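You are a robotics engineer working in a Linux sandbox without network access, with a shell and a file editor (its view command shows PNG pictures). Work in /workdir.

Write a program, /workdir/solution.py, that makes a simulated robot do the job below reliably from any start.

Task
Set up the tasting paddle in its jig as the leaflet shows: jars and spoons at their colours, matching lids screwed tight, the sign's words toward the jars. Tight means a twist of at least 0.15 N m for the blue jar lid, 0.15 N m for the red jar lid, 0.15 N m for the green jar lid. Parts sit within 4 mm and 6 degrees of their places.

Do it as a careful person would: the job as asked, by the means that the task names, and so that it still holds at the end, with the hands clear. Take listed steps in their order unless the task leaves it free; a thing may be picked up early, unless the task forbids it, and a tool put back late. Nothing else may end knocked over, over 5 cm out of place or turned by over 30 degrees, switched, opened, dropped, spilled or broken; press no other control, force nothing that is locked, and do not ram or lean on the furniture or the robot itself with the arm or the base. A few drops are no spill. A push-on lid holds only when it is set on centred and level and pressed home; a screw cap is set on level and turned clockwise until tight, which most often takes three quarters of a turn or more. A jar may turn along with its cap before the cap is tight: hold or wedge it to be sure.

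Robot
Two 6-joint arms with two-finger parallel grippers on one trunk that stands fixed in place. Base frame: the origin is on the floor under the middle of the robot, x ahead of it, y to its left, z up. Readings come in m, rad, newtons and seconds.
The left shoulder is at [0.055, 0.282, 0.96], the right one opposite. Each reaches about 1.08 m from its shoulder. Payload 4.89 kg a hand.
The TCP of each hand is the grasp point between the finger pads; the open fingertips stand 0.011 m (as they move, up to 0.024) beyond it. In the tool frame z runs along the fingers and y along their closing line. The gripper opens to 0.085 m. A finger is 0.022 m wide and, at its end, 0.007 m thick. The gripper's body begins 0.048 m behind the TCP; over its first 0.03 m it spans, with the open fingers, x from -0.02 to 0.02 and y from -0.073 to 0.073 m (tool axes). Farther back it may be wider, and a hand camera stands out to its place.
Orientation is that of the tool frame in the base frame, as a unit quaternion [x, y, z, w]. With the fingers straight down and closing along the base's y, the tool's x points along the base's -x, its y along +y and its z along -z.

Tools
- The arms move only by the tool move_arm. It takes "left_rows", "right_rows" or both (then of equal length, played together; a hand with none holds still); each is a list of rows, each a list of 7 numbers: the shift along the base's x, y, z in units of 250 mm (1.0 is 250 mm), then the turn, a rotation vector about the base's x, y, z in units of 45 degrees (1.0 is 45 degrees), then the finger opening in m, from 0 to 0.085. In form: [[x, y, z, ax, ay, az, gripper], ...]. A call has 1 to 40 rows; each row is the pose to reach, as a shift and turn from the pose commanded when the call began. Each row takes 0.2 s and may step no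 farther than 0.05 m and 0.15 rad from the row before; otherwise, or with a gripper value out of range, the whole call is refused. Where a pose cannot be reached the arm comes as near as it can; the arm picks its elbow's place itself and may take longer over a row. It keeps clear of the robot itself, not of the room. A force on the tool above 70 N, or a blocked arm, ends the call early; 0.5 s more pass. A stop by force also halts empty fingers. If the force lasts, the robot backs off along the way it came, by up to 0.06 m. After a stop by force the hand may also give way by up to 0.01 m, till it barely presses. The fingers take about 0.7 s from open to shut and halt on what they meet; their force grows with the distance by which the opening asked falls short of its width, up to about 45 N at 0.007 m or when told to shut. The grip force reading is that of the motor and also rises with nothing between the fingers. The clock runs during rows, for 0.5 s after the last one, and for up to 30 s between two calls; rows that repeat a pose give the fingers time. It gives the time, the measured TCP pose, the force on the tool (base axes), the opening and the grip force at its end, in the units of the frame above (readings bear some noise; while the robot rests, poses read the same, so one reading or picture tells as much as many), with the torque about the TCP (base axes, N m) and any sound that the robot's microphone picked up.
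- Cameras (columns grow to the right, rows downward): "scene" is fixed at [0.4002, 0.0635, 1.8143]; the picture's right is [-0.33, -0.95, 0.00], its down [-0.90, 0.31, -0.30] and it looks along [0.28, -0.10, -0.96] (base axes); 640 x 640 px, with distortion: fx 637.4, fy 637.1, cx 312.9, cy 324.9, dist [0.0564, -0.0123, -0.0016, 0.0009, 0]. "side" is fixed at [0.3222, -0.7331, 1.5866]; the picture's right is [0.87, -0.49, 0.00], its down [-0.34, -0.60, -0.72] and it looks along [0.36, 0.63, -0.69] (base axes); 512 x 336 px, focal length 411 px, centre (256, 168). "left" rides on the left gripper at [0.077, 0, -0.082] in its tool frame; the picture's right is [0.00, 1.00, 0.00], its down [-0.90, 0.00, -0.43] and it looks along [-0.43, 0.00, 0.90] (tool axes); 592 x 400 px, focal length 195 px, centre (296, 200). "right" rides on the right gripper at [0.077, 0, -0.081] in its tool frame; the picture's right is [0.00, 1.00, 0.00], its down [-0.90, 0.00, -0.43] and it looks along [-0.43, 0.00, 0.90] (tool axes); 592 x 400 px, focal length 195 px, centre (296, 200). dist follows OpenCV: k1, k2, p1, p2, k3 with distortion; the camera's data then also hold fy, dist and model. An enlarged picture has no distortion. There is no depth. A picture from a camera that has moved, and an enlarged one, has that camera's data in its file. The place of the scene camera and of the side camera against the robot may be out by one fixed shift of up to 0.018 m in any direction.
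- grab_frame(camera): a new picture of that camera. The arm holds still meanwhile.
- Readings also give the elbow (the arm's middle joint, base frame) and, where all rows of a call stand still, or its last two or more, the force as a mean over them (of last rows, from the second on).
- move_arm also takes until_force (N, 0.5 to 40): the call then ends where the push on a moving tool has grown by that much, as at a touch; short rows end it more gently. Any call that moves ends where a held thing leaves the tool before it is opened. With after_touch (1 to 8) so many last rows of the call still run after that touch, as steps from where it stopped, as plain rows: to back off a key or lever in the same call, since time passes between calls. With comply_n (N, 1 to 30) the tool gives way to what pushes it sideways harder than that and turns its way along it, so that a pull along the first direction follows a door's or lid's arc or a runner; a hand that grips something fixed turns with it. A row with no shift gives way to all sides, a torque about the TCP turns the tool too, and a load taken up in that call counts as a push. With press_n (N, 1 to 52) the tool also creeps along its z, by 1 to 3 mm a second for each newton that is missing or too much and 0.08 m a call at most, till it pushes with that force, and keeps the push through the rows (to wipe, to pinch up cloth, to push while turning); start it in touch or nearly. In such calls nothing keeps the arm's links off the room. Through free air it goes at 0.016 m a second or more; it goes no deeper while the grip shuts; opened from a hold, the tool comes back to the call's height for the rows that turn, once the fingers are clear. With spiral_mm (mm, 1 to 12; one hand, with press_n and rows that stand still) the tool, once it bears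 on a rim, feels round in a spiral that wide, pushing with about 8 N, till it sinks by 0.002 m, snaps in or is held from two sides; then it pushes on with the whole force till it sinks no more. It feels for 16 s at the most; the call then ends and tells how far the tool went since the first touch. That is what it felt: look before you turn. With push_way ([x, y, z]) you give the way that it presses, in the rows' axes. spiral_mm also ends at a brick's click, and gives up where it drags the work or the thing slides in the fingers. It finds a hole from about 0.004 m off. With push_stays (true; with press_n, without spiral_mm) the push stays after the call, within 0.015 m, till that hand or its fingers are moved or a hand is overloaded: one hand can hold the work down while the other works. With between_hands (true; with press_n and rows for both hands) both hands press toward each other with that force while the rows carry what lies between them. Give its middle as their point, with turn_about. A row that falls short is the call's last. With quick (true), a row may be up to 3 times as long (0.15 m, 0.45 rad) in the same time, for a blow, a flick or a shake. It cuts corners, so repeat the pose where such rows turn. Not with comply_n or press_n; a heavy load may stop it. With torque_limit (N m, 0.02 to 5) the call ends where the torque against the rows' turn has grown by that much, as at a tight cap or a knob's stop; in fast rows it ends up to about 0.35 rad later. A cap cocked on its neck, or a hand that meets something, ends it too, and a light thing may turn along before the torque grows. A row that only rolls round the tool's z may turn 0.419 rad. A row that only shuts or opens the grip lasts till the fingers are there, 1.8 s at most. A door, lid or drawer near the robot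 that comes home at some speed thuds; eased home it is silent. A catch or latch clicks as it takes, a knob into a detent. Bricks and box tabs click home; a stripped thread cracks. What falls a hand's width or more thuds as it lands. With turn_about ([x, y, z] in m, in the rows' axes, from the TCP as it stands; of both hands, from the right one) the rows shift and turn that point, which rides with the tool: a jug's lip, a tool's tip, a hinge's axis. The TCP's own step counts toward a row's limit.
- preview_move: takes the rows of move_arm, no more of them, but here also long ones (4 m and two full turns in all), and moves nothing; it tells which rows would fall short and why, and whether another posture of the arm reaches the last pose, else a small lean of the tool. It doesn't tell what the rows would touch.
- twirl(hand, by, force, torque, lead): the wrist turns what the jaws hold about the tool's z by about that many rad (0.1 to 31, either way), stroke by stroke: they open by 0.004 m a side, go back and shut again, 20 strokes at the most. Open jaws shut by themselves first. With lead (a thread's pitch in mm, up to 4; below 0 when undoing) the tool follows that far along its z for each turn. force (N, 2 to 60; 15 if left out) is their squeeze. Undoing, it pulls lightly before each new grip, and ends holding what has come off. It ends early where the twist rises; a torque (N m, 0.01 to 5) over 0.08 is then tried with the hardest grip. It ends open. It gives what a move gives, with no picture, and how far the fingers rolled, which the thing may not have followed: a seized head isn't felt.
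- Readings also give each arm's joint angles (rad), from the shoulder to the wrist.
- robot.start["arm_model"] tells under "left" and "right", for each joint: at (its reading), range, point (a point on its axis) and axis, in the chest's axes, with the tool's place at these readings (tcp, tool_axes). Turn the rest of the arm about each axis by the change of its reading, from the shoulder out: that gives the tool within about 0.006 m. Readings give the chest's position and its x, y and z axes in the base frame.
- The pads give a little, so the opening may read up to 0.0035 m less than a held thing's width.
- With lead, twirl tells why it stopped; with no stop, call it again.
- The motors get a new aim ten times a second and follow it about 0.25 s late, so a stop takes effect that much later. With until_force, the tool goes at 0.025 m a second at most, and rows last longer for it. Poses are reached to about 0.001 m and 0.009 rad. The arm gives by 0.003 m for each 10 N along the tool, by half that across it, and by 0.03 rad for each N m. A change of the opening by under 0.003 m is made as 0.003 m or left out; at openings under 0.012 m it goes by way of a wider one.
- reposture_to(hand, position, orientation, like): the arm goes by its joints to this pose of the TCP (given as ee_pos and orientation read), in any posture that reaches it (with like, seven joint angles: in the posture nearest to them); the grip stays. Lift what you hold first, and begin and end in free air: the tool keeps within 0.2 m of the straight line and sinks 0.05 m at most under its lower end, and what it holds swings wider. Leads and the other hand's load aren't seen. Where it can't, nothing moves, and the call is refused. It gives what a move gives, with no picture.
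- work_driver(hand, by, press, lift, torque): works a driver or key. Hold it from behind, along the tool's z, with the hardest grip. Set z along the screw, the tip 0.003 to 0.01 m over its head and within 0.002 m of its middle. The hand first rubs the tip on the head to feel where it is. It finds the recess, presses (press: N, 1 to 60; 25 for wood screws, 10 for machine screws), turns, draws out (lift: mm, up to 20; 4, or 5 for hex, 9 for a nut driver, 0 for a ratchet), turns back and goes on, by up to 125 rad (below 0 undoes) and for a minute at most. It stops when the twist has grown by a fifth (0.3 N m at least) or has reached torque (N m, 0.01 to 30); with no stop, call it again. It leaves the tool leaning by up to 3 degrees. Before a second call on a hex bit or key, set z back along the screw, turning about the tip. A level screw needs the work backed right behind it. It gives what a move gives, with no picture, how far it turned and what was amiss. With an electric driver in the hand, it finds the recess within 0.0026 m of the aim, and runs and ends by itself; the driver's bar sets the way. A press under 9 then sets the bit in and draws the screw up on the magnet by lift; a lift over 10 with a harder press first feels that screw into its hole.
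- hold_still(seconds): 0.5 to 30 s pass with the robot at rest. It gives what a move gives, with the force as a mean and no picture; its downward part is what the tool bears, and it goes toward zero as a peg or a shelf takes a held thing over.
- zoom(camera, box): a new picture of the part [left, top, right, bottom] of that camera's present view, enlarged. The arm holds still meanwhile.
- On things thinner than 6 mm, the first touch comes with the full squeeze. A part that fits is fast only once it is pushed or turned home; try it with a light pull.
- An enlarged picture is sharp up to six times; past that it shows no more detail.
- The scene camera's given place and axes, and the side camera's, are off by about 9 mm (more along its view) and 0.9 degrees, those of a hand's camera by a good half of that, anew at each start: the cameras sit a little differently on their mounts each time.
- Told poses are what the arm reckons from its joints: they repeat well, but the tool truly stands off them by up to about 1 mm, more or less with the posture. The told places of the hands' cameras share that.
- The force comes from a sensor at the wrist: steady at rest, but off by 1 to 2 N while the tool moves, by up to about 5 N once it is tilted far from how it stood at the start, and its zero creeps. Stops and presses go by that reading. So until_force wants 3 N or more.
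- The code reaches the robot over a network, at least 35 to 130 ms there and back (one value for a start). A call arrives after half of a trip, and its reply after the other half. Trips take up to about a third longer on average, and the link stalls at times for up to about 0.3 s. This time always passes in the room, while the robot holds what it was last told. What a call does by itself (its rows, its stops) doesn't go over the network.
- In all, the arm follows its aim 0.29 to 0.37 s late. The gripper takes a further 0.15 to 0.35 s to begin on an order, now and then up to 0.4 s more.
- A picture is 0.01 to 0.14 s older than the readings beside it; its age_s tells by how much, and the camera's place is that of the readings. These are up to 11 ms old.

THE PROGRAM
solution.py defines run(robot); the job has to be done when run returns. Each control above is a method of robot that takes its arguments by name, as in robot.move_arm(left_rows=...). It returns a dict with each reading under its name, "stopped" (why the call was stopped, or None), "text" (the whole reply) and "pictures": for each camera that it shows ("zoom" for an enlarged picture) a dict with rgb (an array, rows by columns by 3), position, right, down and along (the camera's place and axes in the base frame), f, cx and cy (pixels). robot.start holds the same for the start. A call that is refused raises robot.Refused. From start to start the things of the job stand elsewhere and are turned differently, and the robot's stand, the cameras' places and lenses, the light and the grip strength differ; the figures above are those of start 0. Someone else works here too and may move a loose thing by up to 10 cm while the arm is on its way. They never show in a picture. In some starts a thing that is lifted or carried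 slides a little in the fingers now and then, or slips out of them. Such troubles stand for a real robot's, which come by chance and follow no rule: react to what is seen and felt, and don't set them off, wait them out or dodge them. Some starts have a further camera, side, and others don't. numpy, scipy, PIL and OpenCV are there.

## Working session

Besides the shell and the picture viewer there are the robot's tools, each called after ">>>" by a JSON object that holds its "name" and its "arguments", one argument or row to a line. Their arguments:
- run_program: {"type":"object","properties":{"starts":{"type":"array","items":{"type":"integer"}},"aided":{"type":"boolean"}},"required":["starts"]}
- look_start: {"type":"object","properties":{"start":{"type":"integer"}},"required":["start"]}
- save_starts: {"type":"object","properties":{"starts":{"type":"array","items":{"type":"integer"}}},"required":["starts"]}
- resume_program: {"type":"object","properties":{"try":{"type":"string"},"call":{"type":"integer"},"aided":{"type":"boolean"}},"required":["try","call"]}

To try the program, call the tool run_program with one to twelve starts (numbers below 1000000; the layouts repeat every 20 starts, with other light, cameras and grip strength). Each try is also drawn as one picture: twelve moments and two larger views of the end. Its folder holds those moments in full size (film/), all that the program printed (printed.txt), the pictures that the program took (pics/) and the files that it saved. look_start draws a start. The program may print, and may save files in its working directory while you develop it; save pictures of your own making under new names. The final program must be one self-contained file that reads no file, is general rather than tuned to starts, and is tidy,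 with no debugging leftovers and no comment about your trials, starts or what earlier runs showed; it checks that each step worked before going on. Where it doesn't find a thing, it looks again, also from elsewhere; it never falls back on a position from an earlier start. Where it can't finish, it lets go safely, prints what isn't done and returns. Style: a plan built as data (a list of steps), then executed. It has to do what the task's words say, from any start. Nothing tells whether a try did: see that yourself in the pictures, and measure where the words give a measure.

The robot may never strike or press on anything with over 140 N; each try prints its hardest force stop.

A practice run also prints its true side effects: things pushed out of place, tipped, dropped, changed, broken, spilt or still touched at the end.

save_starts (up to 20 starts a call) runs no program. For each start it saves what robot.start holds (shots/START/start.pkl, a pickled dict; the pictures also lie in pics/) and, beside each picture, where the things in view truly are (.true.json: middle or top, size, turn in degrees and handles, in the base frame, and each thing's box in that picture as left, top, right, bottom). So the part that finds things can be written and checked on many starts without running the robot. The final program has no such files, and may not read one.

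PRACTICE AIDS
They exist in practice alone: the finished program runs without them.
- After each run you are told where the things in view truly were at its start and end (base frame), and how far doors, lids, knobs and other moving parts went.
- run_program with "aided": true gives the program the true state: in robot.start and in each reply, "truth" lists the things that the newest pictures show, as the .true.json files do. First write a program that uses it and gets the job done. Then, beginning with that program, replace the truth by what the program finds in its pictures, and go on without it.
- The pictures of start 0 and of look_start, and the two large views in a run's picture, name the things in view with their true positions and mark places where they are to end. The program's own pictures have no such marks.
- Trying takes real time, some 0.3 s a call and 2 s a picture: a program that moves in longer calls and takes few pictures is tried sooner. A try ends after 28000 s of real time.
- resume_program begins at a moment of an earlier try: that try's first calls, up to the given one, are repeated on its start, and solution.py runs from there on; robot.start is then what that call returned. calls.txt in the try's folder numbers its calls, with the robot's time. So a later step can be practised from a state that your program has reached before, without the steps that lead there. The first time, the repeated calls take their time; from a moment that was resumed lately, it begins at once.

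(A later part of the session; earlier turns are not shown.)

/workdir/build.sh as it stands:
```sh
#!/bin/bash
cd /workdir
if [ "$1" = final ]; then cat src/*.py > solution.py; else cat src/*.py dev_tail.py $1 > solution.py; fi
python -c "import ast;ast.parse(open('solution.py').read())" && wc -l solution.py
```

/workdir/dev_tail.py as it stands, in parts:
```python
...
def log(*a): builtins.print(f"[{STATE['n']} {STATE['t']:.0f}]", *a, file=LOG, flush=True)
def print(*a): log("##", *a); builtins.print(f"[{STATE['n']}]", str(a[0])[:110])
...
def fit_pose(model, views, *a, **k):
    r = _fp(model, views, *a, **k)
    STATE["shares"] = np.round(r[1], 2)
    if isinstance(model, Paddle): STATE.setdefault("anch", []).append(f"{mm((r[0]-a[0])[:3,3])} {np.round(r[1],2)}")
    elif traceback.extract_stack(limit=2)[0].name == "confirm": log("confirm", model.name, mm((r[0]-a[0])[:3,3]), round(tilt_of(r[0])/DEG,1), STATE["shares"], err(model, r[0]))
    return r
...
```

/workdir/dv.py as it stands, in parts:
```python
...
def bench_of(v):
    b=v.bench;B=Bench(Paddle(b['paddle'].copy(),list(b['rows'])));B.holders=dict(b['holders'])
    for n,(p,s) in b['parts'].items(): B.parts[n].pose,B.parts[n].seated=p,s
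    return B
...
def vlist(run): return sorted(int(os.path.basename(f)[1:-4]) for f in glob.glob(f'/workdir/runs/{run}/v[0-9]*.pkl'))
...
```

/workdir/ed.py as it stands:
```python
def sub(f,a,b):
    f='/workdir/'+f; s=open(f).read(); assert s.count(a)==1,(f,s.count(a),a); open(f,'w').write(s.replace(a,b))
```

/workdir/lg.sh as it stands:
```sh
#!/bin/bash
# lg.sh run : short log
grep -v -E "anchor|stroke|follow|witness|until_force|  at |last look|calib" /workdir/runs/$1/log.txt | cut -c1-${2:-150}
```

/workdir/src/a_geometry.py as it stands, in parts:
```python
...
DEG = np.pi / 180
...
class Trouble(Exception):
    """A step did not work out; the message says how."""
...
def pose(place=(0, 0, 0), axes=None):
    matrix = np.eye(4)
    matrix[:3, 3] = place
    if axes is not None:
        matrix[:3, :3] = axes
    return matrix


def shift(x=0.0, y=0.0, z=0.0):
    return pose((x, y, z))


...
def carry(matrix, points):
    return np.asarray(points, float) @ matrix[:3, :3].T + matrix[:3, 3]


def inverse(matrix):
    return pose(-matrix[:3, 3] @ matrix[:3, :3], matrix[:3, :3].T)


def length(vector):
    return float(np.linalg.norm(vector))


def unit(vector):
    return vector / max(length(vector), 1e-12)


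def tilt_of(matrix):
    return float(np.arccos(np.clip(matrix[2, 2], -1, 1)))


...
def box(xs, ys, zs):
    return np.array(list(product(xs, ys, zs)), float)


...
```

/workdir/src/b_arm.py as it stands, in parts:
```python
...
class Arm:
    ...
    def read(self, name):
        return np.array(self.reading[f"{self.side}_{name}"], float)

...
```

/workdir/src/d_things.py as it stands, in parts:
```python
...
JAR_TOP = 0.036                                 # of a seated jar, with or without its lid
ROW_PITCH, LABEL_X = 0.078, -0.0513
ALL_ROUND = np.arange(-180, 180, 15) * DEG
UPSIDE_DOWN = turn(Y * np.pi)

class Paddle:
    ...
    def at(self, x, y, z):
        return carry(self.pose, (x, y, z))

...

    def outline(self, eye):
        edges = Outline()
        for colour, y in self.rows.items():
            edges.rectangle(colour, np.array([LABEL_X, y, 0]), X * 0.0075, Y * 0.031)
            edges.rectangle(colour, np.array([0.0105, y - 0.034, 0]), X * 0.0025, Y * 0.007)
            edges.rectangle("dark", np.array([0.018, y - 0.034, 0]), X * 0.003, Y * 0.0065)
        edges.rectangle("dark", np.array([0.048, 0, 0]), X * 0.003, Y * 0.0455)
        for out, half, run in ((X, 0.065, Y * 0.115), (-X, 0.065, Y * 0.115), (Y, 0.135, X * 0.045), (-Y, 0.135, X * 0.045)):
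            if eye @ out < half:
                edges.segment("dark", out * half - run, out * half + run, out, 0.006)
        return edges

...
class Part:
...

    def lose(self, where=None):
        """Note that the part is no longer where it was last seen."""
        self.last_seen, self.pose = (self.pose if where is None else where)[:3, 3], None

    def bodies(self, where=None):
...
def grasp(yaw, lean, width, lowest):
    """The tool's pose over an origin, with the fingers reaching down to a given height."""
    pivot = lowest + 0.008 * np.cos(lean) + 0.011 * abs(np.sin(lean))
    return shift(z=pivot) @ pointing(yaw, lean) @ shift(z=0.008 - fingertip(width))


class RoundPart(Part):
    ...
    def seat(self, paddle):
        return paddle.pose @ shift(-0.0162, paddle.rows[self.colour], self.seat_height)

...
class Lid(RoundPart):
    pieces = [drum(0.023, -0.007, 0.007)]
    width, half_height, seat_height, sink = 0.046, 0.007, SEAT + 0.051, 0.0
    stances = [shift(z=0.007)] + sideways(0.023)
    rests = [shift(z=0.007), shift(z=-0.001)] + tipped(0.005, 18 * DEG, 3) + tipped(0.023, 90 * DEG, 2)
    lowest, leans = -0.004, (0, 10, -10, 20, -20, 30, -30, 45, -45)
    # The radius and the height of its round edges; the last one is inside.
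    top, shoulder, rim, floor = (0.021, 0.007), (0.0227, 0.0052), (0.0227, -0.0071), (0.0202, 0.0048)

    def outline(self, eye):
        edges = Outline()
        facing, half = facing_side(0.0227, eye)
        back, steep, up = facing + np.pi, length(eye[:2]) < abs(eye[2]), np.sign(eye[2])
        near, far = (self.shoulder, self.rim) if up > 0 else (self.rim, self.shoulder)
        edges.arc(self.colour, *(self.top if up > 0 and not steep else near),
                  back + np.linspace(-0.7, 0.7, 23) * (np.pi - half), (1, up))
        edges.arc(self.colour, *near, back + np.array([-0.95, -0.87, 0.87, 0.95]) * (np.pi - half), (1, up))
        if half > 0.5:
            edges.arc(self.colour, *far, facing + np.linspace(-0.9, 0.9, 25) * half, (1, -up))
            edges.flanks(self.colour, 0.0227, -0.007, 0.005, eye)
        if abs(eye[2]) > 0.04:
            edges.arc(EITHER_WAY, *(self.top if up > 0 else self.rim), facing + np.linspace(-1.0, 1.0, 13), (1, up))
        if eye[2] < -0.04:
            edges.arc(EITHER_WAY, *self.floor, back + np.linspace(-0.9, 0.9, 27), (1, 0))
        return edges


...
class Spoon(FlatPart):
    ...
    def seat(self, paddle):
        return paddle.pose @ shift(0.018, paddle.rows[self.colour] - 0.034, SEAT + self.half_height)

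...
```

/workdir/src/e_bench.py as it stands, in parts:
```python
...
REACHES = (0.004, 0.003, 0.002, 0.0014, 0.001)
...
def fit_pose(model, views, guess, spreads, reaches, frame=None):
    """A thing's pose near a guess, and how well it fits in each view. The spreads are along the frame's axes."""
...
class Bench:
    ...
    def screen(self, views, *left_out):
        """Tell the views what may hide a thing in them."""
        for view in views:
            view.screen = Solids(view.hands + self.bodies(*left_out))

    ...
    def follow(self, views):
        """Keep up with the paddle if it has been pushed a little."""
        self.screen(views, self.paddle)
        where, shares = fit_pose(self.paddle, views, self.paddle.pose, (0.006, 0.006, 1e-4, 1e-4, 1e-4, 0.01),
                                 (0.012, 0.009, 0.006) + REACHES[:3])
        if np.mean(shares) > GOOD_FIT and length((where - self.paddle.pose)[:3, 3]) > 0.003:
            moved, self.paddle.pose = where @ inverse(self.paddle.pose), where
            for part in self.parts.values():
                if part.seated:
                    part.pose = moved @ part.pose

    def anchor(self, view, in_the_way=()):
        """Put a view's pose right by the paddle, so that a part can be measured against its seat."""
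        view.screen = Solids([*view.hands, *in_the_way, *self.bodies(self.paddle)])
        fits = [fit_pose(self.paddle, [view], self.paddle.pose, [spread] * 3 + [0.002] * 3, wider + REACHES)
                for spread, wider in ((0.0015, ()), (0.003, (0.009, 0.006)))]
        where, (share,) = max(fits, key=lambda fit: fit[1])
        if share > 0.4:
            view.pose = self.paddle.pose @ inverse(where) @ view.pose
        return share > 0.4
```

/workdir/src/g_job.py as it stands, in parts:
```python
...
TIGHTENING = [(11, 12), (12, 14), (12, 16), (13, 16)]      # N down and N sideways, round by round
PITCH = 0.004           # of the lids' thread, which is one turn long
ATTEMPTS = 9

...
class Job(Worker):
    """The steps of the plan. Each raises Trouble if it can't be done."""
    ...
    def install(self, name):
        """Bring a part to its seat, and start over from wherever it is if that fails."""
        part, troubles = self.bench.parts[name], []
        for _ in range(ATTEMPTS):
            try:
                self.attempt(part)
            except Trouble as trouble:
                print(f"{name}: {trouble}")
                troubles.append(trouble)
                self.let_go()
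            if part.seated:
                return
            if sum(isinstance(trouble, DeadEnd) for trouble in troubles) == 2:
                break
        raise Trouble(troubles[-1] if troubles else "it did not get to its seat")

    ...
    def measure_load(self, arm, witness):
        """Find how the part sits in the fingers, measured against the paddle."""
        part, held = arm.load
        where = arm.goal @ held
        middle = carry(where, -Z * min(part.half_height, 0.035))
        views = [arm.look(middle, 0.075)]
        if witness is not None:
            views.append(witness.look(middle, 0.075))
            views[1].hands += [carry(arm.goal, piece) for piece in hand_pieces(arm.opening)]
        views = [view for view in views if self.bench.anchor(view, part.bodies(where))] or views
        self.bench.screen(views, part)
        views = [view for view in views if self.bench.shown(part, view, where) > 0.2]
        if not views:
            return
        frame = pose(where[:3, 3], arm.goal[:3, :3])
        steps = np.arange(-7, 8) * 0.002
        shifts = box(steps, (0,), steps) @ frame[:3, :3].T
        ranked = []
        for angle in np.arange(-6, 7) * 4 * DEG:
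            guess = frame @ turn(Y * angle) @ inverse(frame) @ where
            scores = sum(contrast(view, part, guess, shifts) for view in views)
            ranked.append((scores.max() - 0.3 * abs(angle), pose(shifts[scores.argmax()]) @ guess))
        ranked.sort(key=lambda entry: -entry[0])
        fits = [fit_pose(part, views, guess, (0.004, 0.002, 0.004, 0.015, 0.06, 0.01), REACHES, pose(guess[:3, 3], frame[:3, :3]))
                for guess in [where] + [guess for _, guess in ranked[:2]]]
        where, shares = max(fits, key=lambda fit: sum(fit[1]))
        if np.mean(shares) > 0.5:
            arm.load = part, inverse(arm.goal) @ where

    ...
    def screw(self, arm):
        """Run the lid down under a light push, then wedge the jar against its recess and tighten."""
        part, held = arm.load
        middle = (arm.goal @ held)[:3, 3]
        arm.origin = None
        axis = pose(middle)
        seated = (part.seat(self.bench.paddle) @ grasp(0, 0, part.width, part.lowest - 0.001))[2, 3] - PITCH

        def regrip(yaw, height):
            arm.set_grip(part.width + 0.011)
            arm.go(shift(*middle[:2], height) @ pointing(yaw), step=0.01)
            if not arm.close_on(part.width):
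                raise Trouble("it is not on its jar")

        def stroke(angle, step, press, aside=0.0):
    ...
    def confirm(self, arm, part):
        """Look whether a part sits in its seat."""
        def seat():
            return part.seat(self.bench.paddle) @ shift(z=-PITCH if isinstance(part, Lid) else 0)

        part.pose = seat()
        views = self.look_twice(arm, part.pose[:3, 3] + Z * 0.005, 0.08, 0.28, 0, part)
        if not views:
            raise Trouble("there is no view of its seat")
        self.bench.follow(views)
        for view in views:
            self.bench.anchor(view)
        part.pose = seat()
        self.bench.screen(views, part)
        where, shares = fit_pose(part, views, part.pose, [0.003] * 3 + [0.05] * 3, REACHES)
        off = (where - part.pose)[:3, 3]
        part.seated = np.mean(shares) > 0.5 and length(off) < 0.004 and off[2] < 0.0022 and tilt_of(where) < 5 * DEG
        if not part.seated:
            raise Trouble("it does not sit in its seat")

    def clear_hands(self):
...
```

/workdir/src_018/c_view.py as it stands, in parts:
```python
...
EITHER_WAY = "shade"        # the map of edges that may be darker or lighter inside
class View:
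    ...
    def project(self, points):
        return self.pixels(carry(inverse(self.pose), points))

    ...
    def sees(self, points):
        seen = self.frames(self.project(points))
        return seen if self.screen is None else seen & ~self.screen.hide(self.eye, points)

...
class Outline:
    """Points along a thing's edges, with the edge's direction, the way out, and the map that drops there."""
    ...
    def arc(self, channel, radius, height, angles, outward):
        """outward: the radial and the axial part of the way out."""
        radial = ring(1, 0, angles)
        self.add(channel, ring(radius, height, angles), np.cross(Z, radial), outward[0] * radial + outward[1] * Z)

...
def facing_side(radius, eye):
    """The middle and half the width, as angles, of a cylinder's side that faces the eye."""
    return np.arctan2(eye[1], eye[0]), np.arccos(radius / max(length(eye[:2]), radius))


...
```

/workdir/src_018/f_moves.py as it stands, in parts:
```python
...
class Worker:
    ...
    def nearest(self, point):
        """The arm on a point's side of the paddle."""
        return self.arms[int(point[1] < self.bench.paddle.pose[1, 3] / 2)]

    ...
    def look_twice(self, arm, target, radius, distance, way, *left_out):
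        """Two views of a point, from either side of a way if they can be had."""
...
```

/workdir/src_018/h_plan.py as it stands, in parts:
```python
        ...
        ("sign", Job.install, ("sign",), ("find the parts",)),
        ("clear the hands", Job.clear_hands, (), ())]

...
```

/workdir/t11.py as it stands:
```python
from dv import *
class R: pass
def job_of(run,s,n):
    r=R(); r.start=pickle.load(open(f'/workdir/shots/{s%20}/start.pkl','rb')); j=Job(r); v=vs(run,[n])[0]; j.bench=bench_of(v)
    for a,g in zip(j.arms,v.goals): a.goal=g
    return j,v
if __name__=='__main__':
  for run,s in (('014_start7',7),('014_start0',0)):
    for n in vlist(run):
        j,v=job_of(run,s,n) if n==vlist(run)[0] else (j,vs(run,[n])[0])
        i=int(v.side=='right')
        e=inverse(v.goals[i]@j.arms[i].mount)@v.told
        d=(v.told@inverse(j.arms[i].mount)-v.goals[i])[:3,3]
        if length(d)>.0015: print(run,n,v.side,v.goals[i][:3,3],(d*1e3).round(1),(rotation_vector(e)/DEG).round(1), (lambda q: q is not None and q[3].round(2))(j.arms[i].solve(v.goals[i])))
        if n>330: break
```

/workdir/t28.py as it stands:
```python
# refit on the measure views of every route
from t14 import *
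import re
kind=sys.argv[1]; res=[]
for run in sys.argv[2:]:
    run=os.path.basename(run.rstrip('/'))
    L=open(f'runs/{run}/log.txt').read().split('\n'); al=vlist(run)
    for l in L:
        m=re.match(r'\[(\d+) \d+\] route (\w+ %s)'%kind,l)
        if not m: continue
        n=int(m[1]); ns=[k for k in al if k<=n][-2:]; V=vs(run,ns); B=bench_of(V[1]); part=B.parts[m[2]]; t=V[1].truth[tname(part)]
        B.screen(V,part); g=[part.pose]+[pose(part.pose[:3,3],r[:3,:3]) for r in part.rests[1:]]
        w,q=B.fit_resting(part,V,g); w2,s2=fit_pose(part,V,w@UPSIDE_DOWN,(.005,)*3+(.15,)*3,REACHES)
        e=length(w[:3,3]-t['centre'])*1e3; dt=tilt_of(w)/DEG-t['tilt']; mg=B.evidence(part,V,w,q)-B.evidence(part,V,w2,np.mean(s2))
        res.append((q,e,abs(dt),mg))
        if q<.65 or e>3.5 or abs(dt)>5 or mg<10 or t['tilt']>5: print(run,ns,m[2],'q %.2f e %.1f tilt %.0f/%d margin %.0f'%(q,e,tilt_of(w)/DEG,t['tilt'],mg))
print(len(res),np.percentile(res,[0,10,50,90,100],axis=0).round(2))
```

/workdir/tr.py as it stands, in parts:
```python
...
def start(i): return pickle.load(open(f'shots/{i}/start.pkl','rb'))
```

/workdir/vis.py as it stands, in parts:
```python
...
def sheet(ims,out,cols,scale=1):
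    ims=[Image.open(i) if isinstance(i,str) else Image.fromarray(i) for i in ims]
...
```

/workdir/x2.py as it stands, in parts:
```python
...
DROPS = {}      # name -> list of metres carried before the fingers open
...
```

```bash
cd /workdir && ./lg.sh 018_start25 | grep -A8 "route sign"; ./lg.sh 018_start28 | grep -A7 "route green jar";  ./lg.sh 018_start36 | grep -A6 "route green jar"; ./lg.sh 017_start3 | head -14;  grep -n -E "route|slip|left the tool|held" runs/014_start4/printed.txt | cut -c1-150 | head -30
```

```text
[407 837] route sign left lean 0 pick yaw -90 place yaw -90 open 0.023 direct
[417 860]   preview right hand would fall short: row 21, 22 (row 21: the arm would meet the other arm; short by 0.005 m and 0.0 rad; no clear posture 
[418 860]   preview right hand would fall short: row 23, 24 (row 23: the arm would meet the other arm; short by 0.005 m and 0.0 rad; no clear posture 
[419 860]   preview right hand would fall short: row 24, 25, 26 (row 24: the arm would meet the other arm; short by 0.01 m and 0.017 rad; no clear pos
[420 860]   preview right hand would fall short: row 25, 26, 27, 28 (row 25: the arm would meet the other arm; short by 0.005 m and 0.0 rad; no clear 
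[421 860]   preview right hand would fall short: row 27, 28, 29, 30 (row 27: the arm would meet the other arm; short by 0.009 m and 0.0 rad; no clear 
[422 860]   preview right hand would fall short: row 29, 30, 31, 32 (row 29: the arm would meet the other arm; short by 0.005 m and 0.0 rad; no clear 
[423 860]   preview right hand would fall short: row 34, 35, 36 (row 34: the arm would meet the other arm; short by 0.022 m and 0.0 rad; no clear post
[424 860]   preview right hand would fall short: row 25, 26 (row 25: the arm would meet the other arm; short by 0.006 m and 0.0 rad; no clear posture 
[157 281] route green jar left lean 0 pick yaw 0 place yaw 0 open 0.062 direct
[170 306]   held green jar shift [0. 0. 0.] rot [0. 0. 0.] [ 0.645 -0.004  0.823] err [15.5 -0.2 23.6] tilt 0.3/8 [0.44 0.33]
[173 308]   held green jar shift [14.6 -0.2 16. ] rot [ 0.  -9.7 -0. ] [ 0.63  -0.004  0.8  ] err [ 2.1 -0.4  1. ] tilt 9.6/3 [0.61 0.41]
[176 312]   held green jar shift [ 4.3  0.  -1.2] rot [-0.5 15.3 -0. ] [ 0.636 -0.001  0.803] err [-0.5  0.2  1.6] tilt 15.4/16 [0.8  0.78]
[179 314]   held green jar shift [-0.3 -0.2  0.2] rot [ 0.   1.4 -0. ] [ 0.644 -0.003  0.813] err [-1.  -0.4  1.4] tilt 1.4/1 [1.  0.8]
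[183 325]   lowered True [-0.1 -0.5  1.3] [ 1.7 -0.8  0.8]
[191 337] confirm green jar [ 0.3 -0.5  0.6] 1.0 [0.88 0.89] [ 0.644 -0.004  0.784] err [ 0.  -0.6  1.2] tilt 1.0/0
[199 351] route blue lid right lean 0 pick yaw 0 place yaw 0 open 0.064 direct
[170 320] route green jar left lean 0 pick yaw -2 place yaw 0 open 0.062 direct
[183 345]   held green jar shift [ 2.9 -0.4 13.1] rot [-0.   0.9  0. ] [ 0.791 -0.054  0.801] err [-1.2 -0.6  0.5] tilt 0.9/1 [0.8  0.81]
[186 347]   held green jar shift [ 0.3 -0.1 -0.5] rot [-0.1  0.5 -0. ] [ 0.793 -0.053  0.814] err [-1.7 -1.2  1.1] tilt 0.6/1 [0.91 0.77]
[191 359]   ! move_arm {'press_n': 7, 'push_way': [0, 0, -1]}   
[192 362]   ! move_arm {'press_n': 7, 'push_way': [0, 0, -1], 'spiral_mm': 3} stopped in row 8 (left hand): it sank and bears again, or is held from t
[192 362]   lowered True [-0.2 -1.2  2.7] [-1.   0.5  2.7]
[200 374] confirm green jar [0.3 0.1 0.4] 0.8 [0.93 0.92] [ 0.794 -0.053  0.784] err [-1.1 -1.1  1. ] tilt 0.8/0
[79 139] route blue jar left lean 0 pick yaw 0 place yaw 0 open 0.062 direct
[83 147] ## blue jar: it was moved
[95 166] route blue jar left lean 0 pick yaw 0 place yaw 0 open 0.062 direct
[103 182]   ! move_arm {} stopped in row 7 (left hand): the held thing left the tool; the commanded p  
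[103 182] ## blue jar: the left arm was stopped on its way: stopped in row 7 (left hand): the held thing left the tool; the commanded pose is now the 
[118 207] route blue jar left lean 10 pick yaw 0 place yaw 0 open 0.062 direct
[131 233]   held blue jar shift [-0.4 -0.8  0.1] rot [ 0.2  0.  -0. ] [0.795 0.152 0.814] err [-0.1 -0.3  1.8] tilt 0.2/0 [0.97 0.67]
[135 245]   lowered True [ 0.5 -0.2  0.4] [ 0.1 -0.3  1.8]
[143 256] confirm blue jar [ 0.   0.3 -0.4] 1.5 [0.68 0.69] [0.794 0.153 0.783] err [ 0.5 -0.3  0.4] tilt 1.5/0
[149 265] route red jar left lean 0 pick yaw 0 place yaw 0 open 0.062 direct
[162 291]   held red jar shift [0.6 0.  0.3] rot [0.1 0.7 0. ] [0.794 0.074 0.813] err [-0.4 -0.5  1.5] tilt 0.7/0 [0.84 0.76]
[166 302]   lowered True [-0.   0.2  0.2] [0.4 0.3 1.4]
[174 314] confirm red jar [ 0.8 -0.1  0.7] 1.2 [0.85 0.85] [0.795 0.074 0.785] err [-0.  -0.7  1.5] tilt 1.2/0
[180 323] route green jar left lean 0 pick yaw 0 place yaw 0 open 0.062 direct
30:[82 241] route blue jar left lean 0 pick yaw 0 place yaw 0 open 0.062 direct
32:[87 255] route blue jar left lean 0 pick yaw 0 place yaw 0 open 0.062 direct
36:[100 297] route blue jar left lean 0 pick yaw 0 place yaw 0 open 0.062 direct
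38:[104 306] route blue jar left lean 0 pick yaw 0 place yaw 0 open 0.062 direct
42:[117 347] route blue jar left lean 0 pick yaw 0 place yaw 0 open 0.062 direct
44:[121 357] route blue jar left lean 0 pick yaw 0 place yaw 0 open 0.062 direct
48:[134 399] route blue jar left lean 0 pick yaw 0 place yaw 0 open 0.062 direct
50:[138 408] route blue jar left lean 0 pick yaw 0 place yaw 0 open 0.062 direct
54:[151 450] route blue jar left lean 0 pick yaw 0 place yaw 0 open 0.062 direct
56:[155 460] route blue jar left lean 0 pick yaw 0 place yaw 0 open 0.062 direct
58:[162 476]   ! move_arm {} stopped in row 5 (left hand): the held thing left the tool; the commanded pose is now the measured one  
59:[162 476] blue jar: the left arm was stopped on its way: stopped in row 5 (left hand): the held thing left the tool; the commanded pose is now the 
63:[166 484] route blue jar left lean 0 pick yaw 0 place yaw 0 open 0.062 direct
65:[170 498] route blue jar left lean 0 pick yaw 0 place yaw 0 open 0.062 direct
69:[183 540] route blue jar left lean 0 pick yaw 0 place yaw 0 open 0.062 direct
71:[187 550] route blue jar left lean 0 pick yaw 0 place yaw 0 open 0.062 direct
75:[200 591] route red jar left lean 0 pick yaw 0 place yaw 0 open 0.062 direct
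77:[204 600] route red jar left lean 0 pick yaw 0 place yaw 0 open 0.062 direct
82:[214 627]   held red jar shift [-0.3  0.3 -0.3] rot [ 0.5  1.2 -0. ] [0.694 0.076 0.814] err [-1.1  0.5  0.5] tilt 1.3/0 [0.81 0.8 ]
87:[222 648]   held red jar shift [ 0.4 -0.  -0.8] rot [ 0.1  0.1 -0. ] [0.693 0.075 0.814] err [-0.7  0.2  1. ] tilt 0.1/1 [0.87 0.88]
92:[230 668]   held red jar shift [-0.4  0.6  0.1] rot [ 0.1 -0.3 -0. ] [0.694 0.076 0.813] err [-0.9 -0.1  0.2] tilt 0.3/1 [0.93 0.87]
96:[239 706] route red jar left lean 0 pick yaw 0 place yaw 0 open 0.062 direct
98:[243 715] route red jar left lean 0 pick yaw 0 place yaw 0 open 0.062 direct
103:[253 740]   held red jar shift [-0.6 -0.1 -0.1] rot [ 0.4  0.9 -0. ] [0.694 0.075 0.813] err [-0.7  0.1  0.3] tilt 0.9/0 [0.84 0.86]
108:[261 761]   held red jar shift [0.4 0.  0. ] rot [0.1 0.3 0. ] [0.693 0.075 0.813] err [-0.7  0.2  0.2] tilt 0.3/1 [0.87 0.89]
113:[269 782]   held red jar shift [-0.1 -0.8 -0.2] rot [-0.  -0.4  0. ] [0.694 0.074 0.813] err [-1.2  0.5  0.5] tilt 0.4/1 [0.93 0.91]
117:[278 820] route red jar left lean 0 pick yaw 0 place yaw 0 open 0.062 direct
119:[282 829] route red jar left lean 0 pick yaw 0 place yaw 0 open 0.062 direct
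124:[292 855]   held red jar shift [-0.7  0.1 -0.5] rot [ 0.6  0.7 -0. ] [0.694 0.075 0.814] err [-0.7  0.3  0.7] tilt 0.9/0 [0.85 0.84]
129:[300 875]   held red jar shift [-0.1  0.2  0.4] rot [ 0.  0. -0.] [0.694 0.075 0.813] err [-1.3  0.4  0.8] tilt 0.0/1 [0.83 0.88]
```

```bash
cd /workdir && python - <<'EOF'
from ed import sub
sub('src/g_job.py','''        steps = np.arange(-7, 8) * 0.002
        shifts = box(steps, (0,), steps) @ frame[:3, :3].T
''','''        across = unit(np.cross(frame[:3, 1], Z))
        shifts = box(np.arange(-7, 8) * 0.002, np.arange(-15, 6) * 0.002, (0,)) @ np.stack([across, Z, Z])
''')
sub('src/g_job.py','''            except Trouble as trouble:
                print(f"{name}: {trouble}")''','''            except (Trouble, self.robot.Refused) as trouble:
                print(f"{name}: {trouble}")''')
sub('src/g_job.py','''        def seat():
            return part.seat(self.bench.paddle) @ shift(z=-PITCH if isinstance(part, Lid) else 0)

        part.pose = seat()
        views = self.look_twice(arm, part.pose[:3, 3] + Z * 0.005, 0.08, 0.28, 0, part)
        if not views:
            raise Trouble("there is no view of its seat")
        self.bench.follow(views)
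        for view in views:
            self.bench.anchor(view)
        part.pose = seat()
        self.bench.screen(views, part)
        where, shares = fit_pose(part, views, part.pose, [0.003] * 3 + [0.05] * 3, REACHES)
        off = (where - part.pose)[:3, 3]
        part.seated = np.mean(shares) > 0.5 and length(off) < 0.004 and off[2] < 0.0022 and tilt_of(where) < 5 * DEG
        if not part.seated:
            raise Trouble("it does not sit in its seat")
''','''        part.pose = part.home(self.bench.paddle)
        for way in (0, -40 * arm.sign):
            views = self.look_twice(arm, part.pose[:3, 3] + Z * 0.005, 0.08, 0.28, way, part)
            if views:
                self.bench.follow(views)
                part.seated = self.bench.is_home(part, views)
            if views and part.seated:
                return
        raise Trouble("it is not seen sitting in its seat")

    def inspect(self):
        """Look the finished paddle over, and bring back what has left its seat."""
        middle = self.bench.paddle.at(0.015, 0, JAR_TOP)
        arm = self.nearest(middle)
        views = self.look_twice(arm, middle, 0.15, 0.36, 0, *self.bench.parts.values())
        if views:
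            self.bench.follow(views)
        for part in self.bench.parts.values():
            if part.seated and not isinstance(part, Jar) and not (views and self.bench.is_home(part, views)):
                try:
                    self.confirm(arm, part)
                except Trouble:
                    self.install(part.name)
''')
sub('src/g_job.py','''PITCH = 0.004           # of the lids' thread, which is one turn long
''','')
sub('src/g_job.py','''(part.seat(self.bench.paddle) @ grasp(0, 0, part.width, part.lowest - 0.001))[2, 3] - PITCH''','''(part.home(self.bench.paddle) @ grasp(0, 0, part.width, part.lowest - 0.001))[2, 3]''')
sub('src/d_things.py','''ROW_PITCH, LABEL_X = 0.078, -0.0513
''','''ROW_PITCH, LABEL_X = 0.078, -0.0513
PITCH = 0.004                                   # of the lids' thread, which is one turn long
''')
sub('src/d_things.py','''    def lose(self, where=None):
        """Note that the part is no longer where it was last seen."""
        self.last_seen, self.pose = (self.pose if where is None else where)[:3, 3], None
''','''    def home(self, paddle):
        """Where the part is to end."""
        return self.seat(paddle)

    def lose(self):
        """Note that the part is no longer where it was last seen."""
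        self.last_seen, self.pose = self.pose[:3, 3], None
''')
sub('src/d_things.py','''    def outline(self, eye):
        edges = Outline()
        facing, half = facing_side(0.0227, eye)''','''    def home(self, paddle):
        return self.seat(paddle) @ shift(z=-PITCH)

    def outline(self, eye):
        edges = Outline()
        facing, half = facing_side(0.0227, eye)''')
sub('src/e_bench.py','''        """Keep up with the paddle if it has been pushed a little."""''','''        """Keep up with the paddle if it has been pushed a little, and anchor the views on it."""''')
sub('src/e_bench.py','''                    part.pose = moved @ part.pose
''','''                    part.pose = moved @ part.pose
        for view in views:
            self.anchor(view)

    def is_home(self, part, views):
        """Whether anchored views show a part where it is to end."""
        part.pose = part.home(self.paddle)
        self.screen(views, part)
        where, shares = fit_pose(part, views, part.pose, [0.003] * 3 + [0.05] * 3, REACHES)
        off = (where - part.pose)[:3, 3]
        return np.mean(shares) > 0.5 and length(off) < 0.004 and off[2] < 0.0022 and tilt_of(where) < 5 * DEG
''')
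sub('src/h_plan.py','''        ("clear the hands"''','''        ("look it over", Job.inspect, (), ("find the parts",)),
        ("clear the hands"''')
sub('dev_tail.py','''name == "confirm": log("confirm",''','''name == "is_home": log("confirm",''')
EOF
cat > t29.py <<'EOF'
# confirm fits with the present outlines
from t14 import *
import re,collections
res=collections.defaultdict(list)
for run in sys.argv[1:]:
    run=os.path.basename(run.rstrip('/'))
    L=open(f'runs/{run}/log.txt').read().split('\n'); al=vlist(run)
    for l in L:
        m=re.match(r'\[(\d+) \d+\] confirm (\w+ \w+|sign)',l)
        if not m: continue
        n=int(m[1]); ns=[k for k in al if n-4<=k<=n][-2:]; V=vs(run,ns); B=bench_of(V[-1]); part=B.parts[m[2]]
        B.follow(V); part.pose=part.home(B.paddle); B.screen(V,part)
        w,s=fit_pose(part,V,part.pose,[0.003]*3+[0.05]*3,REACHES); off=(w-part.pose)[:3,3]*1e3
        res[m[2].split()[-1]].append((np.mean(s),length(off),off[2],tilt_of(w)/DEG))
        if not B.is_home(part,V): print('FAIL',run,ns,m[2],s,off,tilt_of(w)/DEG)
for k,v in res.items(): print(k,len(v),np.percentile(v,[0,50,100],axis=0).round(2).T.tolist())
EOF
(python t29.py runs/018_* > tmp/o1.txt & python t29.py runs/017_* > tmp/o2.txt; wait; cat tmp/o1.txt tmp/o2.txt)
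```

```text
FAIL 018_start20 [272, 275] red lid [np.float64(0.8), np.float64(0.8793103448275862)] [-0.0926  0.0776  0.0565] 6.390503561148418
FAIL 018_start22 [169, 172] green jar [np.float64(0.5070422535211268), np.float64(0.49295774647887325)] [ 1.227   0.2403 -2.7401] 2.2236367897560005
FAIL 018_start22 [220, 223] blue lid [np.float64(0.8405797101449275), np.float64(0.7169811320754716)] [-0.4253  0.8952 -0.0235] 6.199701503882808
FAIL 018_start22 [289, 292] red lid [np.float64(0.8266666666666667), np.float64(0.75)] [-0.6977  0.6167  0.3249] 5.984637499903554
FAIL 018_start22 [366, 369] green lid [np.float64(0.26), np.float64(0.27906976744186046)] [-1.7797 -0.4396 -4.7681] 1.1405444996895855
FAIL 018_start23 [211, 214] blue lid [np.float64(0.8787878787878788), np.float64(0.7777777777777778)] [-0.2052  0.7711 -0.0184] 6.306683237273578
FAIL 018_start27 [224, 227] blue lid [np.float64(0.828125), np.float64(0.7843137254901961)] [-0.0519  0.8901 -0.1198] 5.957857886773472
FAIL 018_start33 [256, 259] red lid [np.float64(0.8103448275862069), np.float64(0.8793103448275862)] [-0.0209  0.0522  0.0278] 6.108681928576997
FAIL 018_start36 [253, 256] blue lid [np.float64(0.8125), np.float64(0.8163265306122449)] [-0.1175  0.8905 -0.286 ] 6.164157398483102
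FAIL 018_start36 [349, 352] green lid [np.float64(0.7818181818181819), np.float64(0.8208955223880597)] [-0.176   0.3752  0.1384] 5.8129909103459765
jar 36 [[0.5, 0.8, 0.85], [0.24, 0.72, 3.01], [-2.74, 0.09, 0.33], [0.11, 0.62, 2.22]]
lid 36 [[0.27, 0.85, 0.96], [0.06, 0.83, 5.11], [-4.77, 0.14, 0.53], [1.14, 2.71, 6.39]]
spoon 36 [[0.85, 0.95, 0.98], [0.62, 0.99, 2.45], [0.53, 0.85, 1.1], [0.08, 0.25, 3.01]]
sign 12 [[0.87, 0.99, 1.0], [0.36, 0.64, 2.8], [-0.52, -0.14, 0.5], [0.03, 0.17, 2.8]]
FAIL 017_start1 [215, 218] blue lid [np.float64(0.8307692307692308), np.float64(0.7692307692307693)] [-0.1342  1.2732 -0.1658] 5.510582737448489
FAIL 017_start3 [254, 257] blue lid [np.float64(0.8656716417910447), np.float64(0.7735849056603774)] [-0.2404  1.0962 -0.0231] 5.15056208594972
FAIL 017_start6 [227, 230] blue lid [np.float64(0.6470588235294118), np.float64(0.9230769230769231)] [-0.3661  1.3692 -0.0575] 6.190765706313038
FAIL 017_start6 [275, 278] red lid [np.float64(0.7307692307692307), np.float64(0.9152542372881356)] [ 0.3193  0.562  -0.0304] 6.723014723106882
jar 36 [[0.72, 0.8, 0.87], [0.36, 0.66, 1.36], [-0.53, 0.11, 0.37], [0.26, 0.7, 1.19]]
lid 34 [[0.78, 0.87, 0.94], [0.51, 0.98, 1.88], [-0.17, 0.21, 0.72], [2.1, 2.57, 6.72]]
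spoon 36 [[0.9, 0.95, 0.98], [0.63, 1.02, 2.12], [0.52, 0.82, 1.07], [0.07, 0.23, 2.87]]
sign 12 [[0.95, 1.0, 1.0], [0.12, 0.6, 2.56], [-0.49, -0.07, 0.39], [0.05, 0.17, 2.89]]
```

```bash
cd /workdir && cat > t30.py <<'EOF'
from t14 import *
ims=[]
for run,ns,name in (('018_start20',[272,275],'red lid'),('018_start23',[211,214],'blue lid')):
    V=vs(run,ns); B=bench_of(V[-1]); part=B.parts[name]; B.follow(V); w=part.pose=part.home(B.paddle); B.screen(V,part)
    for v in V:
        u=v.project(w[:3,3]).astype(int); x0,y0=np.clip(u-80,0,v.size-160)
        im=cv2.resize(v.rgb[y0:y0+160,x0:x0+160],(640,640),interpolation=cv2.INTER_CUBIC)
        o=part.outline(carry(inverse(w),v.eye)); p=carry(w,o.points)
        for q,ok in zip((v.project(p)-[x0,y0]+.5)*4-.5,v.sees(p)): cv2.circle(im,(int(q[0]),int(q[1])),2,(255,255,0) if ok else (255,0,255),-1)
        ims.append(im)
sheet(ims,'tmp/a.png',2,1)
EOF
python t30.py
```

```text
(no output)
```

View /workdir/tmp/a.png

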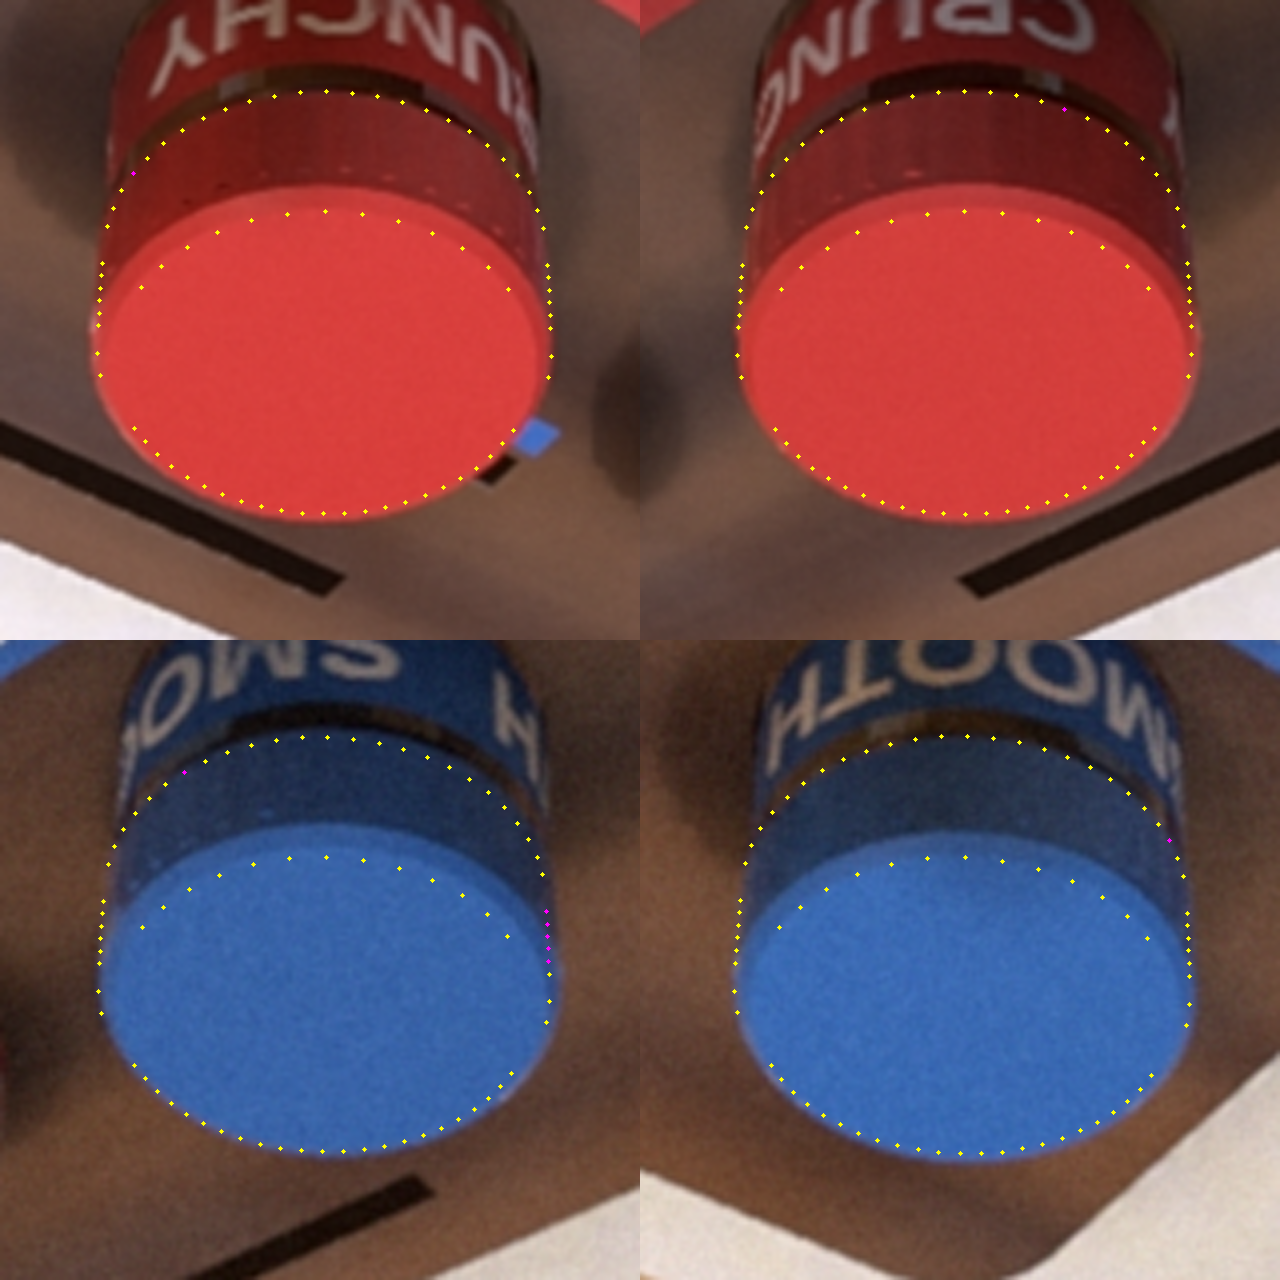

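```bash
cd /workdir && python - <<'EOF'
from ed import sub
sub('src/d_things.py','''edges.arc(EITHER_WAY, *(self.top if up > 0 else self.rim), facing''','''edges.arc(EITHER_WAY, *near, facing''')
EOF
cat > t31.py <<'EOF'
from t14 import *
import re,collections
data=[]
for run in glob.glob('runs/018_*'):
    run=os.path.basename(run)
    if run.endswith('22'): continue
    L=open(f'runs/{run}/log.txt').read().split('\n'); al=vlist(run)
    for l in L:
        m=re.match(r'\[(\d+) \d+\] confirm (\w+ lid)',l)
        if not m: continue
        n=int(m[1]); ns=[k for k in al if n-4<=k<=n][-2:]; V=vs(run,ns); B=bench_of(V[-1]); part=B.parts[m[2]]
        B.follow(V); part.pose=part.home(B.paddle); B.screen(V,part); data.append((V,part))
for top,sh,rim in (((.021,.007),(.0227,.0052),(.0227,-.0071)),((.0215,.007),(.0227,.0052),(.0227,-.0071)),((.0215,.007),(.0227,.0056),(.0227,-.0071)),((.0215,.007),(.023,.0056),(.023,-.007)),((.0213,.007),(.0228,.0054),(.0228,-.007)),((.0218,.007),(.0228,.0058),(.0228,-.007))):
    Lid.top,Lid.shoulder,Lid.rim=top,sh,rim; r=[]
    for V,part in data:
        w,s=fit_pose(part,V,part.pose,[0.003]*3+[0.05]*3,REACHES); off=(w-part.pose)[:3,3]*1e3; r.append((np.mean(s),*off,*(w[:2,2]/DEG),tilt_of(w)/DEG))
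    r=np.array(r); print(top,sh,rim,r.mean(0).round(2),r[:,0].min().round(2),r[:,-1].max().round(1))
EOF
python t31.py
```

```text
(0.021, 0.007) (0.0227, 0.0052) (0.0227, -0.0071) [ 0.94 -0.16  0.51  0.28 -1.41  0.21  1.44] 0.86 2.1
(0.0215, 0.007) (0.0227, 0.0052) (0.0227, -0.0071) [ 0.95 -0.15  0.49  0.19 -1.21  0.23  1.26] 0.89 2.0
(0.0215, 0.007) (0.0227, 0.0056) (0.0227, -0.0071) [ 0.97 -0.14  0.52 -0.08 -1.43  0.23  1.46] 0.91 2.1
(0.0215, 0.007) (0.023, 0.0056) (0.023, -0.007) [ 0.97 -0.13  0.52 -0.08 -0.98  0.2   1.01] 0.9 1.6
(0.0213, 0.007) (0.0228, 0.0054) (0.0228, -0.007) [ 0.96 -0.14  0.51  0.07 -1.22  0.22  1.25] 0.9 1.9
(0.0218, 0.007) (0.0228, 0.0058) (0.0228, -0.007) [ 0.97 -0.13  0.51 -0.28 -1.26  0.24  1.29] 0.92 1.9
```

```bash
cd /workdir && sed -i 's/(0.021, 0.007), (0.0227, 0.0052), (0.0227, -0.0071)/(0.0215, 0.007), (0.023, 0.0055), (0.023, -0.007)/; s/0\.0227/0.023/g' src/d_things.py && (python t28.py lid runs/018_* > tmp/o1.txt & python t28.py lid runs/017_* > tmp/o2.txt; wait; cat tmp/o1.txt tmp/o2.txt) 
cat chaos.py > x2.py && cat >> x2.py <<'EOF'
_run1 = run
def run(robot):
    rng = np.random.default_rng(int(robot.start["pictures"]["scene"]["rgb"].sum()))
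    for kind in ("jar", "lid"):
        for colour in rng.permutation(["blue", "red", "green"])[:2]:
            DROPS[f"{colour} {kind}"] = [float(rng.choice([0.03, 0.07, 0.12, 0.2, 0.28]))]
    log("CHAOS", DROPS)
    _run1(robot)
EOF
./build.sh x2.py
```

```text
018_start27 [179, 182] blue lid q 0.80 e 2.0 tilt 17/20 margin 35
018_start33 [215, 218] red lid q 0.98 e 1.1 tilt 13/13 margin 35
018_start38 [183, 186] blue lid q 0.79 e 0.7 tilt 16/19 margin 35
018_start39 [183, 186] blue lid q 0.82 e 0.9 tilt 15/21 margin 37
39 [[ 0.79  0.38  0.02 32.  ]
 [ 0.85  0.51  0.09 33.8 ]
 [ 0.94  0.98  0.44 36.  ]
 [ 0.98  1.59  0.91 40.05]
 [ 0.98  2.15  5.79 43.  ]]
017_start15 [184, 187] blue lid q 0.79 e 0.9 tilt 15/19 margin 36
017_start18 [181, 184] blue lid q 0.82 e 1.6 tilt 14/19 margin 37
017_start18 [247, 250] blue lid q 0.89 e 1.3 tilt 179/180 margin 20
017_start18 [305, 308] blue lid q 0.88 e 1.5 tilt 179/180 margin 21
017_start18 [363, 366] blue lid q 0.88 e 1.6 tilt 179/180 margin 19
017_start18 [421, 424] blue lid q 0.88 e 1.2 tilt 179/180 margin 21
017_start18 [479, 482] blue lid q 0.87 e 1.3 tilt 179/180 margin 21
017_start18 [537, 540] blue lid q 0.90 e 1.8 tilt 179/180 margin 22
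017_start18 [597, 600] blue lid q 0.88 e 1.8 tilt 179/180 margin 21
017_start18 [655, 658] blue lid q 0.89 e 1.4 tilt 179/180 margin 23
017_start7 [177, 180] blue lid q 0.81 e 1.3 tilt 17/20 margin 36
46 [[ 0.79  0.31  0.02 19.23]
 [ 0.85  0.7   0.16 21.33]
 [ 0.94  1.29  0.5  35.  ]
 [ 0.97  2.07  1.3  39.  ]
 [ 0.99  2.43  5.04 43.  ]]
1721 solution.py
```

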